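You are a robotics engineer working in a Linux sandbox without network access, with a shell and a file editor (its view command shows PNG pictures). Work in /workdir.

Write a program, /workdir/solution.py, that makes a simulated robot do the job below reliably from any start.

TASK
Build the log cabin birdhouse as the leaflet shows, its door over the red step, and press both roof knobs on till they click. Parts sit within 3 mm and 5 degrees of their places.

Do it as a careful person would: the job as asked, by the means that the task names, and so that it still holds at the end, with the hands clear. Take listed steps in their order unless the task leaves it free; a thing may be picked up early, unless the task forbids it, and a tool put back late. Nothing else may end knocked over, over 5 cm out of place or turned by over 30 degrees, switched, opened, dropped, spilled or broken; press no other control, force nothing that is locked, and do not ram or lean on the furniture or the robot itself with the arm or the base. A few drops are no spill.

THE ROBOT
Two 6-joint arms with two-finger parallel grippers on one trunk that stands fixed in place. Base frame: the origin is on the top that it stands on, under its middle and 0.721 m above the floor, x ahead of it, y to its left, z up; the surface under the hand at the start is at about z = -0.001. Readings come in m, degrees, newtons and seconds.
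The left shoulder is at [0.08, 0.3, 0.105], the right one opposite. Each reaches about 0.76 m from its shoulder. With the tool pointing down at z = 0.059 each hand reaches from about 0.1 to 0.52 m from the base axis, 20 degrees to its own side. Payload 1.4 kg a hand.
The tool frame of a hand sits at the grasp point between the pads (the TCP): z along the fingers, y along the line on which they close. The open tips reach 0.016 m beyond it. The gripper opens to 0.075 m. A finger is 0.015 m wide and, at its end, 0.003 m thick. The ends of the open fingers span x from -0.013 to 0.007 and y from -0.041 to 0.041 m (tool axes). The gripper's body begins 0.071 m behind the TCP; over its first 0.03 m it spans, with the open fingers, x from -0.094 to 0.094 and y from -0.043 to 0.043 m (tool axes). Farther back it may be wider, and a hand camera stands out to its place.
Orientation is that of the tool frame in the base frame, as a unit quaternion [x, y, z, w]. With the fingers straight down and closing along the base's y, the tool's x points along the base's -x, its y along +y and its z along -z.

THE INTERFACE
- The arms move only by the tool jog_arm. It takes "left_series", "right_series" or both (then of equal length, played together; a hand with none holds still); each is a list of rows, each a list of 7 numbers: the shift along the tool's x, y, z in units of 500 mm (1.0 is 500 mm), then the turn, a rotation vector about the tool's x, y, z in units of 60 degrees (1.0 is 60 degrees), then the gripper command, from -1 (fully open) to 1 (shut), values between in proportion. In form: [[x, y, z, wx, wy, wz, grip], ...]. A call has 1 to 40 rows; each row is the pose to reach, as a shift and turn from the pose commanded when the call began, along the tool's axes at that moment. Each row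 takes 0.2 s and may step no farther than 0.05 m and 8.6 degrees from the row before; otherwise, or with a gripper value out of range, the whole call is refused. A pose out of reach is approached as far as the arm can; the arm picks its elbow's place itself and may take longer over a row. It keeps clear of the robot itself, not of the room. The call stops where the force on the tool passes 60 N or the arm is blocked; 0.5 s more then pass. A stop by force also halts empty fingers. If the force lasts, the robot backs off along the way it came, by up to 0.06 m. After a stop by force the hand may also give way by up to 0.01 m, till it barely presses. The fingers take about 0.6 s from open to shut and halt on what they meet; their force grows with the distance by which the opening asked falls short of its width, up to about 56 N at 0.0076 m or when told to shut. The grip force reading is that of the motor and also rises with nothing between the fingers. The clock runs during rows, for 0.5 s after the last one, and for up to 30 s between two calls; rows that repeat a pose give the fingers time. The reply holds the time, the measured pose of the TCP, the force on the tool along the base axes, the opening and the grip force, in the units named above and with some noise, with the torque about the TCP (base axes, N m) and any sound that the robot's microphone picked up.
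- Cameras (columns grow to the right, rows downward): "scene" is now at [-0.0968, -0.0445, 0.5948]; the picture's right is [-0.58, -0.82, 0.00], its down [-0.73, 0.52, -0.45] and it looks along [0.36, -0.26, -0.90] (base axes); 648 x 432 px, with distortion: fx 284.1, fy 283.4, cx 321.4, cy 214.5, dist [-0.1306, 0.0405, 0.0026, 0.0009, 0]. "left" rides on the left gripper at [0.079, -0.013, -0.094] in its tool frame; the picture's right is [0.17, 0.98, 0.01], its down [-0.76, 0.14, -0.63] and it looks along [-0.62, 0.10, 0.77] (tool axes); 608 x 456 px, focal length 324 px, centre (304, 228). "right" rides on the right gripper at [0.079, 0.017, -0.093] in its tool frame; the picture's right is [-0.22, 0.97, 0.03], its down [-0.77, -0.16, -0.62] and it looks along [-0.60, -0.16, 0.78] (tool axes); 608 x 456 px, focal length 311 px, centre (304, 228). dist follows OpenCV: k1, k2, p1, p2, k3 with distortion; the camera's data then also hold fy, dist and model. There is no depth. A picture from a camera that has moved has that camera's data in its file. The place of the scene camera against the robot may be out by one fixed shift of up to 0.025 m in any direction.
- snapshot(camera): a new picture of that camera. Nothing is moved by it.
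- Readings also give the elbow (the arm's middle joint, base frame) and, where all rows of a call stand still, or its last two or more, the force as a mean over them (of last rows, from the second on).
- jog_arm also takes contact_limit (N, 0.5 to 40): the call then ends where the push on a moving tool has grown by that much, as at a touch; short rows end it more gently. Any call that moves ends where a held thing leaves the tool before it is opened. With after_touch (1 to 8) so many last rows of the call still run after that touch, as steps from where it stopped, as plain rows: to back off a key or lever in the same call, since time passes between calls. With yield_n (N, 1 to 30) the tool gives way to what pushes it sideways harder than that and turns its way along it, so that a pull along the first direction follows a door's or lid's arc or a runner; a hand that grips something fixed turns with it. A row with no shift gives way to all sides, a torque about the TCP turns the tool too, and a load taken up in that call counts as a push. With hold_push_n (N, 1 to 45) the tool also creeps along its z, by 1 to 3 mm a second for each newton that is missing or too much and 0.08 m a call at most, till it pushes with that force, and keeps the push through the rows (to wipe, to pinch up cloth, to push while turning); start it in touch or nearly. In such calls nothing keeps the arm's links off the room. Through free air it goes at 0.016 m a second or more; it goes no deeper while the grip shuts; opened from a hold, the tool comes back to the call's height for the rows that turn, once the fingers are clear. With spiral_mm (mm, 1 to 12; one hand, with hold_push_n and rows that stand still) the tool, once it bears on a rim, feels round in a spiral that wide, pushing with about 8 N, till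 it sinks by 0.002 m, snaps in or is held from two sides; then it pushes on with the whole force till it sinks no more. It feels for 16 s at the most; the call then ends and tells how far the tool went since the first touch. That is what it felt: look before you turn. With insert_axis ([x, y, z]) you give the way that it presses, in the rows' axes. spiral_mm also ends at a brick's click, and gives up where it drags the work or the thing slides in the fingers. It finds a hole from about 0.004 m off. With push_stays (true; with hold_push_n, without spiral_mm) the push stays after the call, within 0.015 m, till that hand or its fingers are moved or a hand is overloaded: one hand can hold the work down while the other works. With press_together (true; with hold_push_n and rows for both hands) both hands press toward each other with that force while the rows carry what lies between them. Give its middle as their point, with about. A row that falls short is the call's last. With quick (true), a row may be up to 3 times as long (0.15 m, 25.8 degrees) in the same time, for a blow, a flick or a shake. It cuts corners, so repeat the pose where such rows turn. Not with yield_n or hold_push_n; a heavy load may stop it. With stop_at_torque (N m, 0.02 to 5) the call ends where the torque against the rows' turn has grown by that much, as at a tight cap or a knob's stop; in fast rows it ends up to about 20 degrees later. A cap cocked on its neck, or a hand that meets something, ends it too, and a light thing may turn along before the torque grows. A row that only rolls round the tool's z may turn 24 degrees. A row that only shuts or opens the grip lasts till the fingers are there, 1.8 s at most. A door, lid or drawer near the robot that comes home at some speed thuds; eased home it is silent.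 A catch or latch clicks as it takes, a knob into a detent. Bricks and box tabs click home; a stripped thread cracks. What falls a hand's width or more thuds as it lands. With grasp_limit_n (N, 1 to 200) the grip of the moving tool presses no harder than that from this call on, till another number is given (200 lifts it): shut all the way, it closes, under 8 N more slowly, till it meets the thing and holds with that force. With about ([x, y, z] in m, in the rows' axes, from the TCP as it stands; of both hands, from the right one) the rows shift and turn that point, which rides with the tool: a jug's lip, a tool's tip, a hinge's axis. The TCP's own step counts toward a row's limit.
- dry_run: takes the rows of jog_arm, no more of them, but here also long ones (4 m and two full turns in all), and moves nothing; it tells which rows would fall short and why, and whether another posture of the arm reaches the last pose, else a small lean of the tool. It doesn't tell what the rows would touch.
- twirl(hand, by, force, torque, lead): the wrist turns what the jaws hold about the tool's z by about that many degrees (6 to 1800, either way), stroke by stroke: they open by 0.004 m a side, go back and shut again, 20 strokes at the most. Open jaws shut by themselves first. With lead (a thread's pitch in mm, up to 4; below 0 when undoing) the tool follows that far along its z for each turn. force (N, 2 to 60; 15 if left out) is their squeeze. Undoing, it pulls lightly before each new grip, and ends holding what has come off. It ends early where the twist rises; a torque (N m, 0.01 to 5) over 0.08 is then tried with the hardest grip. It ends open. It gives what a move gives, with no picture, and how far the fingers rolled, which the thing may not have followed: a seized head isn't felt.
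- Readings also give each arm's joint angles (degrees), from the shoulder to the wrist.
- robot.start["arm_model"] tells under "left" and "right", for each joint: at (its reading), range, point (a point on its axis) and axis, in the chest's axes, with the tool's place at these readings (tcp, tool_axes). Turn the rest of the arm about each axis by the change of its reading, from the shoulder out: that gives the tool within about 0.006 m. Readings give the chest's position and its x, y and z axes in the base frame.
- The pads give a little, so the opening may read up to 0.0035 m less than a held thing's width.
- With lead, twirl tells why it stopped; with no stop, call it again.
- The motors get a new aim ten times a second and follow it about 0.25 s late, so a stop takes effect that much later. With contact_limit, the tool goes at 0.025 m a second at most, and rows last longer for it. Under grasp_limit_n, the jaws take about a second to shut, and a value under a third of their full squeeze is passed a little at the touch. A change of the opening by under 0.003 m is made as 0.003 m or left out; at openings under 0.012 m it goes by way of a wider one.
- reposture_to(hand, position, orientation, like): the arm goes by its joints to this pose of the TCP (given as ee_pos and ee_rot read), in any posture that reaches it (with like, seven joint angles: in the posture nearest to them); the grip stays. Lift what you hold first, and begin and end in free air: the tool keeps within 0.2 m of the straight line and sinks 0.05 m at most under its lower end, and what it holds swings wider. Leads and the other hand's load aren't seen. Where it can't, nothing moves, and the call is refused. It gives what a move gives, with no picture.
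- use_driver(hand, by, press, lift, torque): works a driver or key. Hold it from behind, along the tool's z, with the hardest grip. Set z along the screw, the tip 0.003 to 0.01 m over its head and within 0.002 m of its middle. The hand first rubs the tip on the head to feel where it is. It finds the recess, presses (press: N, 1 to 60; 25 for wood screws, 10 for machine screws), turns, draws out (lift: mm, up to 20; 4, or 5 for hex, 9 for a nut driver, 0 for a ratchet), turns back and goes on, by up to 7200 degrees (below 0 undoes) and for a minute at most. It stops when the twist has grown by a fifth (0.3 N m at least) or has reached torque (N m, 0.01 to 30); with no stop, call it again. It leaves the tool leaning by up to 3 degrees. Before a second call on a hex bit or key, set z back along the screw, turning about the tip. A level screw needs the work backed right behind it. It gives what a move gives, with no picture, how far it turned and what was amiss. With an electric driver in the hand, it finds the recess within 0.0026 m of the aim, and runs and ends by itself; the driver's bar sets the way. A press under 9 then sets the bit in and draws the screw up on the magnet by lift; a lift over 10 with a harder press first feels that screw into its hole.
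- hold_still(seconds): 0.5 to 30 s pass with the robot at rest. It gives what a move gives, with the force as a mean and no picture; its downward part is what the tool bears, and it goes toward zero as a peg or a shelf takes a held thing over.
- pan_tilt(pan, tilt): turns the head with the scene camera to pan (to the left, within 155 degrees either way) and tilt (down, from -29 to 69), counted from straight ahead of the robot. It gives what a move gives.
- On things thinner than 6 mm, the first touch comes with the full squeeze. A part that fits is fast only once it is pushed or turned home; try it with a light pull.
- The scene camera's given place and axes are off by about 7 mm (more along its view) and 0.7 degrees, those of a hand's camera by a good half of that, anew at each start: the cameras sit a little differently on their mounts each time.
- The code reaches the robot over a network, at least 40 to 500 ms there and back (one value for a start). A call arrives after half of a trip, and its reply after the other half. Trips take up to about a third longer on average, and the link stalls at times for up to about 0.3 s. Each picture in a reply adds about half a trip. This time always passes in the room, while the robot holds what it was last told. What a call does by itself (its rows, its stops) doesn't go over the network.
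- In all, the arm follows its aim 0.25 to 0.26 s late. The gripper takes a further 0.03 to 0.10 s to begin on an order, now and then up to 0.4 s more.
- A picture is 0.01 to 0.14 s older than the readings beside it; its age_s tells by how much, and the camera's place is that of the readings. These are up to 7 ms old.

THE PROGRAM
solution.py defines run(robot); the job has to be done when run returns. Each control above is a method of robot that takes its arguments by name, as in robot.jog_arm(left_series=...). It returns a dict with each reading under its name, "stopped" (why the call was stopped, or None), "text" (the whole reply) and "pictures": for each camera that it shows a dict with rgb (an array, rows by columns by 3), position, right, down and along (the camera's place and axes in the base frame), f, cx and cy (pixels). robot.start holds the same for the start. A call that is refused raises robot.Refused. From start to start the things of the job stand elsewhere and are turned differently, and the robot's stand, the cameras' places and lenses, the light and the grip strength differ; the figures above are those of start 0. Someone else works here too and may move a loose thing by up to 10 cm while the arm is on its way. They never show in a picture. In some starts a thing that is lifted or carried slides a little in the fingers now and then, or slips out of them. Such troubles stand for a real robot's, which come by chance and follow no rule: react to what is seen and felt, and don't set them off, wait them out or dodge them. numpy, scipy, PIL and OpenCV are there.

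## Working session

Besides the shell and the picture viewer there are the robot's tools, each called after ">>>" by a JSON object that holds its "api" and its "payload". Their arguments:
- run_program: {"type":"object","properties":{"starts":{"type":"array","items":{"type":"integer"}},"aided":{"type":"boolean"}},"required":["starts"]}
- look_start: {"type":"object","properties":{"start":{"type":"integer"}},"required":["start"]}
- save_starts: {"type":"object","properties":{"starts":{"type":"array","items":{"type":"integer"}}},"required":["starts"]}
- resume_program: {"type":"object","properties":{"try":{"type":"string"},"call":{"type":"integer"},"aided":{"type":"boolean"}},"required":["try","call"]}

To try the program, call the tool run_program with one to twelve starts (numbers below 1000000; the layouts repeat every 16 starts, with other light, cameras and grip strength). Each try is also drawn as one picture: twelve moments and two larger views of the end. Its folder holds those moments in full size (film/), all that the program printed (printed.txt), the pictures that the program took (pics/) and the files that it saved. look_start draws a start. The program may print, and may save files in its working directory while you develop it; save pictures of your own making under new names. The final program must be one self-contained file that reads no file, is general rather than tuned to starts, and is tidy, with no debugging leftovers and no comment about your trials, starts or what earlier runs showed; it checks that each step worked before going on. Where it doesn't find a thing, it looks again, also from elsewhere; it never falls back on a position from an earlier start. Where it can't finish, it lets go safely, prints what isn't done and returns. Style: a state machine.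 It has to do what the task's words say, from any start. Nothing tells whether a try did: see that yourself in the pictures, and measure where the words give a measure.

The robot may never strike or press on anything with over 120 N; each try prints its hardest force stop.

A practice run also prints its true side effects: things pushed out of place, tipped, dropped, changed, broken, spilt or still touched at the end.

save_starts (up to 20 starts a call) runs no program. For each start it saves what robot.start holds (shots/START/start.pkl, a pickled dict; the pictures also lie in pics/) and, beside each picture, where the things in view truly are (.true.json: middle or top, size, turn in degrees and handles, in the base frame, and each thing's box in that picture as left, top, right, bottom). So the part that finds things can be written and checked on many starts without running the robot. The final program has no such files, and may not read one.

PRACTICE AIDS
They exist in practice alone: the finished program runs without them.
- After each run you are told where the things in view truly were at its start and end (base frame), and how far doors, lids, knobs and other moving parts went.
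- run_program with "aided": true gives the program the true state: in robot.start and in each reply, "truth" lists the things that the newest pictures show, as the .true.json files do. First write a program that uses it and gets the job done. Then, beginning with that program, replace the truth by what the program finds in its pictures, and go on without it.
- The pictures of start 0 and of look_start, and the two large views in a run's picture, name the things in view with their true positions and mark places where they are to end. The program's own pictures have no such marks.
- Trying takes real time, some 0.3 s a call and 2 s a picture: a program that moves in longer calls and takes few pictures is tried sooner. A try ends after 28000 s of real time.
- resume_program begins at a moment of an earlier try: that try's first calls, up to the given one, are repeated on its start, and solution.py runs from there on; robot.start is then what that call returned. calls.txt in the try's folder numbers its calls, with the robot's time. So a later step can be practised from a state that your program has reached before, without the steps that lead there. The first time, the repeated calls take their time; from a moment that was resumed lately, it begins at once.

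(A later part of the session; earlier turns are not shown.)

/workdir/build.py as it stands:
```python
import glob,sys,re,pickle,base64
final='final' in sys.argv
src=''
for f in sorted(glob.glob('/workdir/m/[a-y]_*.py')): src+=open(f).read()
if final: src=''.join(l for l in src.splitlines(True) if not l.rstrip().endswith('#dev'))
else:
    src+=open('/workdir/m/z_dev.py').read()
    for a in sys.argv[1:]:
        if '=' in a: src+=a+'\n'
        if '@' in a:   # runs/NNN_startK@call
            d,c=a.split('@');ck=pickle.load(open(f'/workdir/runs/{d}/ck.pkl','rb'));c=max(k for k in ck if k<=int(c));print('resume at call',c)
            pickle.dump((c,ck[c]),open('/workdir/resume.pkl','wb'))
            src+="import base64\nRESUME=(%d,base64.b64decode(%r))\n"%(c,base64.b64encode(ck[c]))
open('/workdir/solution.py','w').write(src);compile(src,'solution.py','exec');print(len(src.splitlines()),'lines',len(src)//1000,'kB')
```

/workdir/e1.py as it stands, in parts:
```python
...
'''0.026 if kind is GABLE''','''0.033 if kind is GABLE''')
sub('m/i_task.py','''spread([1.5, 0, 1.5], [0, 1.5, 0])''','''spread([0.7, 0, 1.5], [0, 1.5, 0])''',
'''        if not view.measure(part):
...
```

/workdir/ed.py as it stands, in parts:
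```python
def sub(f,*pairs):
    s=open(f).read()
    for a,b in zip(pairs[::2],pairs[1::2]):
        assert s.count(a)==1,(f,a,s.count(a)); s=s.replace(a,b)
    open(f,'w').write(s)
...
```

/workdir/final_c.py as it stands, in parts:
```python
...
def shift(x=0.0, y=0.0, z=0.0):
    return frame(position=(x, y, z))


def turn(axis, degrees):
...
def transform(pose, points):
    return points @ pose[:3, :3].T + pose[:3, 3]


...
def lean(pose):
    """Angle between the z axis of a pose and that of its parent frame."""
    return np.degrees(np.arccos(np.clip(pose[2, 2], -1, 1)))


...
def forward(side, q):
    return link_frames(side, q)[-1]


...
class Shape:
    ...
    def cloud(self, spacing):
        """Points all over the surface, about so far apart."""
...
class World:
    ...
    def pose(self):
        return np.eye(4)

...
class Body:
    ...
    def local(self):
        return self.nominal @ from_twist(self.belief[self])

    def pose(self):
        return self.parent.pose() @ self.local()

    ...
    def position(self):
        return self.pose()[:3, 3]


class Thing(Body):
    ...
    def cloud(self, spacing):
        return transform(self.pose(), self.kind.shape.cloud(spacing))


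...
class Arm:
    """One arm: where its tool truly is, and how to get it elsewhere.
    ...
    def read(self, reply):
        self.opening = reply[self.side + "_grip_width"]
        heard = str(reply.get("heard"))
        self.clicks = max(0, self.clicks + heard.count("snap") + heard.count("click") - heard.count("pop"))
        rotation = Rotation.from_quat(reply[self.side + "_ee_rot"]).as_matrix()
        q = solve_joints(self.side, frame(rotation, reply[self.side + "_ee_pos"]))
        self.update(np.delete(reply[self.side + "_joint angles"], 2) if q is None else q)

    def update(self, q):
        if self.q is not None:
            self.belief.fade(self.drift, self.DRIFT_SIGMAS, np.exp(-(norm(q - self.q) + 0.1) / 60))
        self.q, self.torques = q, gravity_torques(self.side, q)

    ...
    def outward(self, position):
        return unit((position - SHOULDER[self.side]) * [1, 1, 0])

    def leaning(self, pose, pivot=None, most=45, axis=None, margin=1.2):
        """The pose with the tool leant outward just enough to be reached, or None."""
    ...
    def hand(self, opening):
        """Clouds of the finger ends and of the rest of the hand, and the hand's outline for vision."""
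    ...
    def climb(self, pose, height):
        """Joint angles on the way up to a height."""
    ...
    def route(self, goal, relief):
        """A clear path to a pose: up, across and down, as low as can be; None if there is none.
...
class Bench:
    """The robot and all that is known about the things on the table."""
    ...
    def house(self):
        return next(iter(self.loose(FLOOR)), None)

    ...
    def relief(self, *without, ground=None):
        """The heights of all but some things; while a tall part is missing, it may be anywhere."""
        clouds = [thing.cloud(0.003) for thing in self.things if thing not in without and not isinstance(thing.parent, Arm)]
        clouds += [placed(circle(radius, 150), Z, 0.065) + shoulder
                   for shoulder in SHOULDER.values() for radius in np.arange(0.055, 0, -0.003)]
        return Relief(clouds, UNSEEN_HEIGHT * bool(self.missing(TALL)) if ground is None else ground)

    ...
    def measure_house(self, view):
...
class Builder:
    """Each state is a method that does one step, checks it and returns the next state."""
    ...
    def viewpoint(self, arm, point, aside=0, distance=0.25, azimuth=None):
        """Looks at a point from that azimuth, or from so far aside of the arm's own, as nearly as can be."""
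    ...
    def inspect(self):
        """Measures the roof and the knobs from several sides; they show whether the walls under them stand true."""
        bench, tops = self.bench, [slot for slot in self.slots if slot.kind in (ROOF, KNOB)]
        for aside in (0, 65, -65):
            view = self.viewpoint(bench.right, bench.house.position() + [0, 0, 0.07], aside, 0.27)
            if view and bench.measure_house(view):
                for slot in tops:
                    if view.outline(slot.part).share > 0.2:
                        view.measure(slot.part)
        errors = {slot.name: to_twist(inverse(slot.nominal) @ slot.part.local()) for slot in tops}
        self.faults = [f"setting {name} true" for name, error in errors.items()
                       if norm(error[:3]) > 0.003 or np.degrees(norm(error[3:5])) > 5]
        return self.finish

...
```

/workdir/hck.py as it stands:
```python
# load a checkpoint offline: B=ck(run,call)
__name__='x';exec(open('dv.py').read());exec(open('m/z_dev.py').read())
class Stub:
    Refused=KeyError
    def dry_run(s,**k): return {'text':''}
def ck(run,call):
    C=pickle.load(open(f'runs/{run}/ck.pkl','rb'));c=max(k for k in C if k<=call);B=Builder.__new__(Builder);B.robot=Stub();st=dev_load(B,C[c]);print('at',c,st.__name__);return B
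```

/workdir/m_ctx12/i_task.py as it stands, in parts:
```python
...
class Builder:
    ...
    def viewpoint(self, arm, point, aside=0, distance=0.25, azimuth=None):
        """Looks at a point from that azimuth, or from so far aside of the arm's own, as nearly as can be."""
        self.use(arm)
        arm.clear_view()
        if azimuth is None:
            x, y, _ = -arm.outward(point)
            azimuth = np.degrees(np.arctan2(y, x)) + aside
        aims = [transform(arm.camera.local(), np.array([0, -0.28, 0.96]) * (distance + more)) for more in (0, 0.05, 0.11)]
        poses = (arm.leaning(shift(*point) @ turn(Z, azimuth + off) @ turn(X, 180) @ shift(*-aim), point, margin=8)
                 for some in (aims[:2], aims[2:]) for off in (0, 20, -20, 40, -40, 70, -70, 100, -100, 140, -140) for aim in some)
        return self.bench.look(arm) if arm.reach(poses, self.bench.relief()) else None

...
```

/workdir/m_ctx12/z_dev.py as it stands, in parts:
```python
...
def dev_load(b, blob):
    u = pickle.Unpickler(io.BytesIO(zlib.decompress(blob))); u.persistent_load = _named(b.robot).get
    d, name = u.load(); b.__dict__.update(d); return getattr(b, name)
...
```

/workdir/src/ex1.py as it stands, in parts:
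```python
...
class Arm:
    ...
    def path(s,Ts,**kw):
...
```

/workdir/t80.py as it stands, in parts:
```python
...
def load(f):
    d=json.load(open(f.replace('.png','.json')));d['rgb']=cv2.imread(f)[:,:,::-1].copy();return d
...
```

```bash
cd /workdir && python build.py
```

```text
2696 lines 135 kB
```

>>> {"api": "run_program", "payload": {"starts": [184,183,182], "aided": true}}

```text
start 184: the program ran to its end; ended at 849 s after 653 calls; force stops 0; side effects: none; picture: runs/047_start184/film.png
truly, at the start (base frame, m): birdhouse floor middle [0.259, -0.23, 0.007], turned 97.0 degrees; long log middle [0.423, -0.656, 0.009], turned -156.0 degrees; long log middle [0.404, -0.616, 0.009], turned 24.0 degrees; short log middle [0.332, -0.032, 0.009], turned 0.0 degrees; short log middle [0.3, 0.004, 0.009], turned 180.0 degrees; long log middle [0.39, -0.57, 0.009], turned 14.0 degrees; long log middle [0.38, -0.527, 0.009], turned 12.0 degrees; short log middle [0.323, 0.059, 0.009], turned 1.0 degrees; short log middle [0.313, 0.098, 0.009], turned 7.0 degrees; long log middle [0.369, -0.469, 0.009], turned -166.0 degrees; long log middle [0.347, -0.426, 0.009], turned 6.0 degrees; short log middle [0.291, 0.147, 0.009], turned 5.0 degrees; short log middle [0.284, 0.185, 0.009], turned 4.0 degrees; door gable middle [0.123, -0.003, 0.048], turned -82.0 degrees; plain gable middle [0.2, -0.004, 0.048], turned -79.0 degrees; birdhouse roof middle [0.119, -0.613, 0.036], turned 151.0 degrees
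truly, at the end (base frame, m): birdhouse floor middle [0.259, -0.23, 0.007], turned 97.0 degrees; long log middle [0.199, -0.238, 0.059], turned 97.0 degrees; short log middle [0.251, -0.29, 0.029], turned 7.0 degrees; short log middle [0.25, -0.29, 0.069], turned -173.0 degrees; long log middle [0.199, -0.238, 0.039], turned 97.0 degrees; short log middle [0.236, -0.175, 0.029], turned 7.0 degrees; short log middle [0.237, -0.175, 0.049], turned 8.0 degrees; long log middle [0.199, -0.238, 0.02], turned -83.0 degrees; short log middle [0.251, -0.29, 0.049], turned -173.0 degrees; short log middle [0.236, -0.174, 0.069], turned -173.0 degrees; plain gable middle [0.199, -0.237, 0.117], turned -84.0 degrees; birdhouse roof middle [0.243, -0.232, 0.115], turned -84.0 degrees; roof knob middle [0.288, -0.227, 0.164], turned -13.0 degrees; roof knob middle [0.199, -0.237, 0.164], turned 171.0 degrees; roof tray middle [0.301, -0.565, 0.0], turned 106.0 degrees
The birdhouse is built and both knobs have clicked.
final 17 worst short log 4 [-0.7, -0.9, -0.5] 
placed 17 pictures 131 real 1104 cpu 122 sim 846.9

start 183: the program ran to its end; ended at 1008 s after 753 calls; force stops 0; side effects: none; picture: runs/047_start183/film.png
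truly, at the start (base frame, m): birdhouse floor middle [0.268, -0.261, 0.007], turned 174.0 degrees; long log middle [0.314, -0.706, 0.01], turned -179.0 degrees; long log middle [0.313, -0.657, 0.01], turned 2.0 degrees; short log middle [0.408, -0.088, 0.01], turned -3.0 degrees; short log middle [0.41, -0.039, 0.01], turned -2.0 degrees; long log middle [0.311, -0.608, 0.01], turned 3.0 degrees; long log middle [0.295, -0.55, 0.01], turned 14.0 degrees; short log middle [0.423, 0.016, 0.01], turned 18.0 degrees; short log middle [0.403, 0.062, 0.01], turned -176.0 degrees; long log middle [0.3, -0.496, 0.01], turned 2.0 degrees; long log middle [0.307, -0.462, 0.01], turned 3.0 degrees; short log middle [0.412, 0.104, 0.01], turned -2.0 degrees; short log middle [0.423, 0.153, 0.01], turned 1.0 degrees; door gable middle [0.27, 0.004, 0.048], turned -85.0 degrees; plain gable middle [0.209, -0.008, 0.048], turned -92.0 degrees; birdhouse roof middle [0.065, -0.56, 0.036], turned 159.0 degrees
truly, at the end (base frame, m): birdhouse floor middle [0.268, -0.261, 0.007], turned 174.0 degrees; long log middle [0.262, -0.322, 0.039], turned -6.0 degrees; short log middle [0.324, -0.283, 0.03], turned 84.0 degrees; short log middle [0.209, -0.271, 0.03], turned 85.0 degrees; long log middle [0.271, -0.232, 0.039], turned -6.0 degrees; short log middle [0.324, -0.285, 0.069], turned 84.0 degrees; short log middle [0.325, -0.284, 0.049], turned -96.0 degrees; long log middle [0.262, -0.322, 0.02], turned -6.0 degrees; long log middle [0.271, -0.232, 0.02], turned -6.0 degrees; short log middle [0.209, -0.272, 0.069], turned 84.0 degrees; birdhouse roof middle [0.267, -0.278, 0.115], turned -6.0 degrees; roof knob middle [0.272, -0.233, 0.164], turned -113.0 degrees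; roof knob middle [0.262, -0.323, 0.164], turned 154.0 degrees; roof tray middle [0.219, -0.587, 0.0], turned 92.0 degrees; birdhouse leaflet middle [-0.165, -0.312, 0.126], turned 85.0 degrees
grasp: stopped in row 6 (right hand): the held thing left the tool; the commanded pose is now the measured one
check_hold: the gable has slid down in the fingers
The birdhouse is built and both knobs have clicked.
final 16 worst short log 5 [-0.2, 2.0, -0.5] 
placed 17 pictures 150 real 1440 cpu 268 sim 1006.5

start 182: the program ran to its end; ended at 951 s after 737 calls; force stops 0; side effects: none; picture: runs/047_start182/film.png
truly, at the start (base frame, m): birdhouse floor middle [0.272, -0.216, 0.011], turned 105.0 degrees; long log middle [0.384, -0.647, 0.014], turned -8.0 degrees; long log middle [0.395, -0.595, 0.014], turned -2.0 degrees; short log middle [0.358, -0.046, 0.014], turned 6.0 degrees; short log middle [0.355, 0.006, 0.014], turned 179.0 degrees; long log middle [0.384, -0.555, 0.014], turned -3.0 degrees; long log middle [0.396, -0.519, 0.014], turned -5.0 degrees; short log middle [0.372, 0.062, 0.014], turned 12.0 degrees; short log middle [0.355, 0.12, 0.014], turned 2.0 degrees; long log middle [0.405, -0.471, 0.014], turned 1.0 degrees; long log middle [0.378, -0.427, 0.014], turned 3.0 degrees; short log middle [0.354, 0.158, 0.014], turned 5.0 degrees; short log middle [0.334, 0.196, 0.014], turned 0.0 degrees; door gable middle [0.176, 0.009, 0.052], turned -92.0 degrees; plain gable middle [0.25, 0.026, 0.052], turned -86.0 degrees; birdhouse roof middle [0.151, -0.547, 0.04], turned 12.0 degrees
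truly, at the end (base frame, m): birdhouse floor middle [0.272, -0.216, 0.011], turned 105.0 degrees; long log middle [0.213, -0.231, 0.063], turned 105.0 degrees; short log middle [0.271, -0.276, 0.034], turned 15.0 degrees; short log middle [0.241, -0.163, 0.034], turned -165.0 degrees; long log middle [0.213, -0.231, 0.044], turned 105.0 degrees; short log middle [0.271, -0.276, 0.054], turned 15.0 degrees; short log middle [0.242, -0.164, 0.054], turned 15.0 degrees; long log middle [0.213, -0.231, 0.024], turned 105.0 degrees; long log middle [0.3, -0.209, 0.024], turned 105.0 degrees; short log middle [0.242, -0.163, 0.073], turned 15.0 degrees; short log middle [0.271, -0.275, 0.073], turned 15.0 degrees; plain gable middle [0.213, -0.231, 0.121], turned -75.0 degrees; birdhouse roof middle [0.256, -0.22, 0.119], turned 104.0 degrees; roof knob middle [0.213, -0.231, 0.168], turned 4.0 degrees; roof knob middle [0.301, -0.208, 0.168], turned -74.0 degrees; roof tray middle [0.305, -0.531, 0.004], turned 88.0 degrees
The birdhouse is built and both knobs have clicked.
final 17 worst short log 5 [1.3, 0.2, -0.5] 
placed 17 pictures 141 real 1250 cpu 141 sim 949.5
```

```bash
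cd /workdir && cp final_c.py solution.py; d=$(ls -d runs/*_start184 | tail -1); echo $d; sed -n '/^== inspect/,/^== finish/p' $d/dbg.txt | grep "==\|fit\|surprise\|ERRORS\|SAID" | cut -c1-110; for s in 182 183; do awk '/^==/{on=($2=="seat" && $0~/gable/)} on&&/==|SEEN|hover|fit .* gable/' ${d%184}$s/dbg.txt | cut -c1-100; done
```

```text
runs/047_start184
== inspect  t=834 call 645
     fit 129 floor@240,-234 n=660 sc=0.75 m=0.58 [ 1.7  2.1 -3.1  0.3  0.5  0.3] sd [1.4 1.6 1.  0.3 0.3 0.5]
     fit 129 floor@240,-234 n=167 sc=0.80 m=0.52 [ 0.8  0.4 -0.4  0.   0.3  0.6] sd [1.  1.1 0.8 0.3 0.2 0.5]
     fit 129 roof@240,-234 n=210 sc=0.82 m=0.71 [ 0.3 -1.3 -1.5  0.1 -0.6 -0.4] sd [2.1 2.1 0.7 0.3 0.3 1.2]
     fit 129 knob@284,-228 n=64 sc=0.85 m=0.85 [ 0.6  0.7 -0.2 -0.1 -0.   0.1] sd [1.4 1.3 0.7 0.9 0.3 0.7]
   ERRORS [1.3 1.7 1.2 0.2 0.2 0.1]
== finish  t=840 call 649
== seat door gable t=711 call 542
     fit 106 gable@296,-208 n=120 sc=0.79 m=0.66 [-0.1 -0.2  0.3 -0.1  0.2  0.1] sd [1.2 0.2 1.7 0.2
   hover [ 0.2 -0.5  7.9  0.2 -0.5  7.9] [-0.1 -2.2  0.2]
     fit 107 gable@297,-206 n=120 sc=0.79 m=0.66 [ 0.  -0.3  0.1 -0.2  0.1  0.2] sd [0.5 0.2 0.7 0.5
   SEEN [-0.1 -0.1  0.7 -0.1 -0.1  0.2]
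== seat plain gable t=750 call 575
     fit 112 gable@209,-230 n=118 sc=0.80 m=0.65 [ 0.1  0.1 -0.2 -0.1 -0.2 -0.1] sd [1.2 0.2 1.7 0.2
   hover [ 0.4 -0.3  7.7  0.4 -0.4  7.5] [ 1.3 -0.5  0.1]
     fit 113 gable@209,-230 n=112 sc=0.81 m=0.71 [ 0.  -0.1 -0.  -0.2 -0.1  0. ] sd [0.5 0.2 0.8 0.5
   SEEN [-0.3 -0.4 -0.6 -0.3 -0.6 -0.4]
== seat door gable t=738 call 549
     fit 111 gable@279,-236 n=99 sc=0.73 m=0.51 [ 0.  -0.1 -0.  -0.1 -0.1  0. ] sd [1.2 0.2 1.8 0.2 
   hover [-0.2 -0.4  8.9 -0.2 -0.3  8.4] [-1.5 -0.9 -0.9]
     fit 112 gable@279,-237 n=97 sc=0.77 m=0.66 [-0.9 -0.8  0.8 -0.6  1.2  0.5] sd [0.5 0.4 0.8 0.6 
   SEEN [-0.3 -1.4  3.1 -0.3 -0.5  1.3]
     fit 113 gable@280,-237 n=99 sc=0.74 m=0.55 [-0.5  0.4  0.4  0.4  1.  -0. ] sd [1.2 0.3 1.8 0.3 
   hover [-0.2  0.8  8.4 -0.2  0.2  8.2] [-0.7 -0.2 -1.6]
     fit 114 gable@279,-237 n=93 sc=0.78 m=0.64 [ 0.1 -0.2  0.  -0.1 -0.   0.1] sd [0.5 0.4 0.8 0.6 
   SEEN [-0.   0.1 -0.7 -0.   0.5 -0.3]
== seat plain gable t=846 call 616
     fit 124 gable@270,-327 n=104 sc=0.79 m=0.70 [ 0.1 -0.1 -0.   0.  -0.1  0. ] sd [1.2 0.2 1.8 0.2
   hover [ 0.4 -0.1  8.7  0.4  0.   8.6] [2.1 0.4 0.8]
     fit 125 gable@269,-327 n=100 sc=0.82 m=0.67 [-0.1 -0.   0.1  0.   0.1  0.1] sd [0.5 0.2 0.7 0.5
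   SEEN [0.2 0.4 0.3 0.2 0.4 0.2]
```

```bash
cd /workdir && cat > t95.py <<'E'
exec(open('hck.py').read())
B=ck('047_start184',650);arm=B.bench.right;P,_=pickle.load(open('runs/047_start184/trace.pkl','rb'))
class Stop(Exception): pass
def follow(self,path,pace=0,free=True): self.update(path[-1]);self.command=forward(self.side,path[-1])
Arm.follow=follow;Bench.look=lambda s,a:'view'
print('q',arm.q,arm.pose()[:3,3]*1000,arm.opening)
for aside in (0,65,-65):
    print('  climbs',[None if arm.climb(arm.pose(),h) is None else len(arm.climb(arm.pose(),h)) for h in (0.19,0.22,0.25,0.28,0.32)])
    v=B.viewpoint(arm,B.bench.house.position()+[0,0,0.07],aside,0.27)
    print(aside,v,arm.q,arm.pose()[:3,3]*1000,180-lean(arm.pose()))
E
python t95.py
```

```text
at 645 choose
q [ 21.8 -27.3 103.4  86.6  87.9   3. ] [ 195.2 -241.5  219.5] 0.0
  climbs [0, 1, 3, 5, 7]
0 None [ 21.8 -27.3 103.4  86.6  87.9   3. ] [ 195.2 -241.5  219.5] 17.368692201482816
  climbs [0, 1, 3, 5, 7]
65 view [   9.8  -64.5  127.6   80.    82.7 -108.5] [ 190.1 -299.3  202.6] 37.484246455237866
  climbs [0, 2, 4, 6, None]
-65 None [   9.8  -64.5  127.6   80.    82.7 -108.5] [ 190.1 -299.3  202.6] 37.484246455237866
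```

```bash
cd /workdir && python - <<'E'
from ed import *
sub('m/i_task.py','''        aims = [transform(arm.camera.local(), np.array([0, -0.28, 0.96]) * (distance + more)) for more in (0, 0.05, 0.11)]
''','''        aims = [transform(arm.camera.local(), np.array([0, -0.28, 0.96]) * (distance + more)) for more in (0, 0.05, 0.11, -0.05)]
''')
E
python t95.py; cat >> t95.py <<'E'
print('--');point=B.bench.house.position()+[0,0,0.07];rel=B.bench.relief()
x,y,_=-arm.outward(point);az=np.degrees(np.arctan2(y,x))
for z in (0,0.04):
 for d in (0.2,0.22,0.27,0.32):
  aim=transform(arm.camera.local(),np.array([0,-0.28,0.96])*d);row=[];p=point+[0,0,z]
  for off in range(-120,121,15):
    g=arm.leaning(shift(*p)@turn(Z,az+off)@turn(X,180)@shift(*-aim),p,margin=8)
    row.append('-' if g is None else 'o' if arm.route(g,rel) else 'x')
  print(z,d,' '.join(row))
E
python t95.py | sed -n '/^--/,$p'
```

```text
at 645 choose
q [ 21.8 -27.3 103.4  86.6  87.9   3. ] [ 195.2 -241.5  219.5] 0.0
  climbs [0, 1, 3, 5, 7]
0 view [ 13.1 -25.4 115.   79.7  87.2  -2. ] [ 204.6 -264.4  166.9] 10.996063188815924
  climbs [2, 4, 6, 8, 11]
65 view [   9.8  -64.5  127.7   79.9   82.7 -108.4] [ 190.2 -299.2  202.6] 37.48738733109883
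  climbs [0, 2, 4, 6, None]
-65 view [ 13.8 -24.6 114.4  79.9  87.4  -6.3] [ 207.5 -265.6  167.5] 10.495132947798112
--
0 0.2 x x x x x x x x x x x x x x x x x
0 0.22 x x x x x x x o o o o o o o o o o
0 0.27 - - - - - - - - - - - - - - - o -
0 0.32 - - - - - - - - - - - - - - - - -
0.04 0.2 x x x x x x o o o o o o o o o o o
0.04 0.22 - - - - o o o o o o o o o o o o o
0.04 0.27 - - - - - - - - - - - - - - - - -
0.04 0.32 - - - - - - - - - - - - - - - - -
```

```bash
cd /workdir && python - <<'E'
from ed import *
sub('m/i_task.py','for more in (0, 0.05, 0.11, -0.05)]','for more in (0, 0.05, 0.11)]',
'''            view = self.viewpoint(bench.right, bench.house.position() + [0, 0, 0.07], aside, 0.27)
            if view and bench.measure_house(view):
                for slot in tops:''','''            view = (self.viewpoint(bench.right, bench.house.position() + [0, 0, 0.07], aside, 0.27)
                    or self.viewpoint(bench.right, bench.house.position() + [0, 0, 0.115], aside, 0.22))
            if view and bench.measure_house(view):
                for slot in tops:''')
E
cat > t96.py <<'E'
exec(open('hck.py').read())
def follow(self,path,pace=0,free=True): self.update(path[-1]);self.command=forward(self.side,path[-1])
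Arm.follow=follow;Bench.measure_house=lambda s,v:None
from scipy.spatial import cKDTree
def look(s,a):
    t=cKDTree(np.vstack([x.cloud(0.003) for x in s.mounted]));tips,bulk,_=a.hand(a.opening)
    print(' gap %.0f'%(1000*t.query(transform(a.pose(),np.vstack([tips,bulk])))[0].min()),'q6 %.0f'%a.q[5],end=';');return 'v'
Bench.look=look
for r in sorted(glob.glob('runs/047_*')+glob.glob('runs/043_*')):
    C=pickle.load(open(r+'/ck.pkl','rb'));B=Builder.__new__(Builder);B.robot=Stub();dev_load(B,C[max(C)]);print(r[5:],end='');B.inspect();print()
E
python t96.py; python build.py final && cp solution.py final_d.py && cp m/*.py m_ctx12/ && diff final_c.py final_d.py; awk 'length>130' solution.py | wc -l
```

```text
043_start159 gap 24 q6 1; gap 25 q6 3; gap 25 q6 0;
043_start161 gap 63 q6 1; gap 60 q6 -58; gap 45 q6 61;
043_start163 gap 20 q6 9; gap 22 q6 -47; gap 24 q6 62;
043_start166 gap 31 q6 51; gap 30 q6 48; gap 38 q6 69;
043_start169 gap 17 q6 8; gap 20 q6 -47; gap 21 q6 58;
043_start173 gap 53 q6 -3; gap 40 q6 -63; gap 54 q6 57;
043_start174 gap 26 q6 5; gap 27 q6 -60; gap 37 q6 68;
043_start76 gap 64 q6 5; gap 37 q6 -64; gap 59 q6 70;
043_start92 gap 58 q6 5; gap 46 q6 -55; gap 52 q6 62;
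047_start182 gap 21 q6 7; gap 20 q6 -10; gap 22 q6 53;
047_start183 gap 58 q6 4; gap 60 q6 -41; gap 58 q6 49;
047_start184 gap 22 q6 -6; gap 41 q6 -108; gap 13 q6 27;
2516 lines 122 kB
2449c2449,2450
<             view = self.viewpoint(bench.right, bench.house.position() + [0, 0, 0.07], aside, 0.27)
---
>             view = (self.viewpoint(bench.right, bench.house.position() + [0, 0, 0.07], aside, 0.27)
>                     or self.viewpoint(bench.right, bench.house.position() + [0, 0, 0.115], aside, 0.22))
0
```

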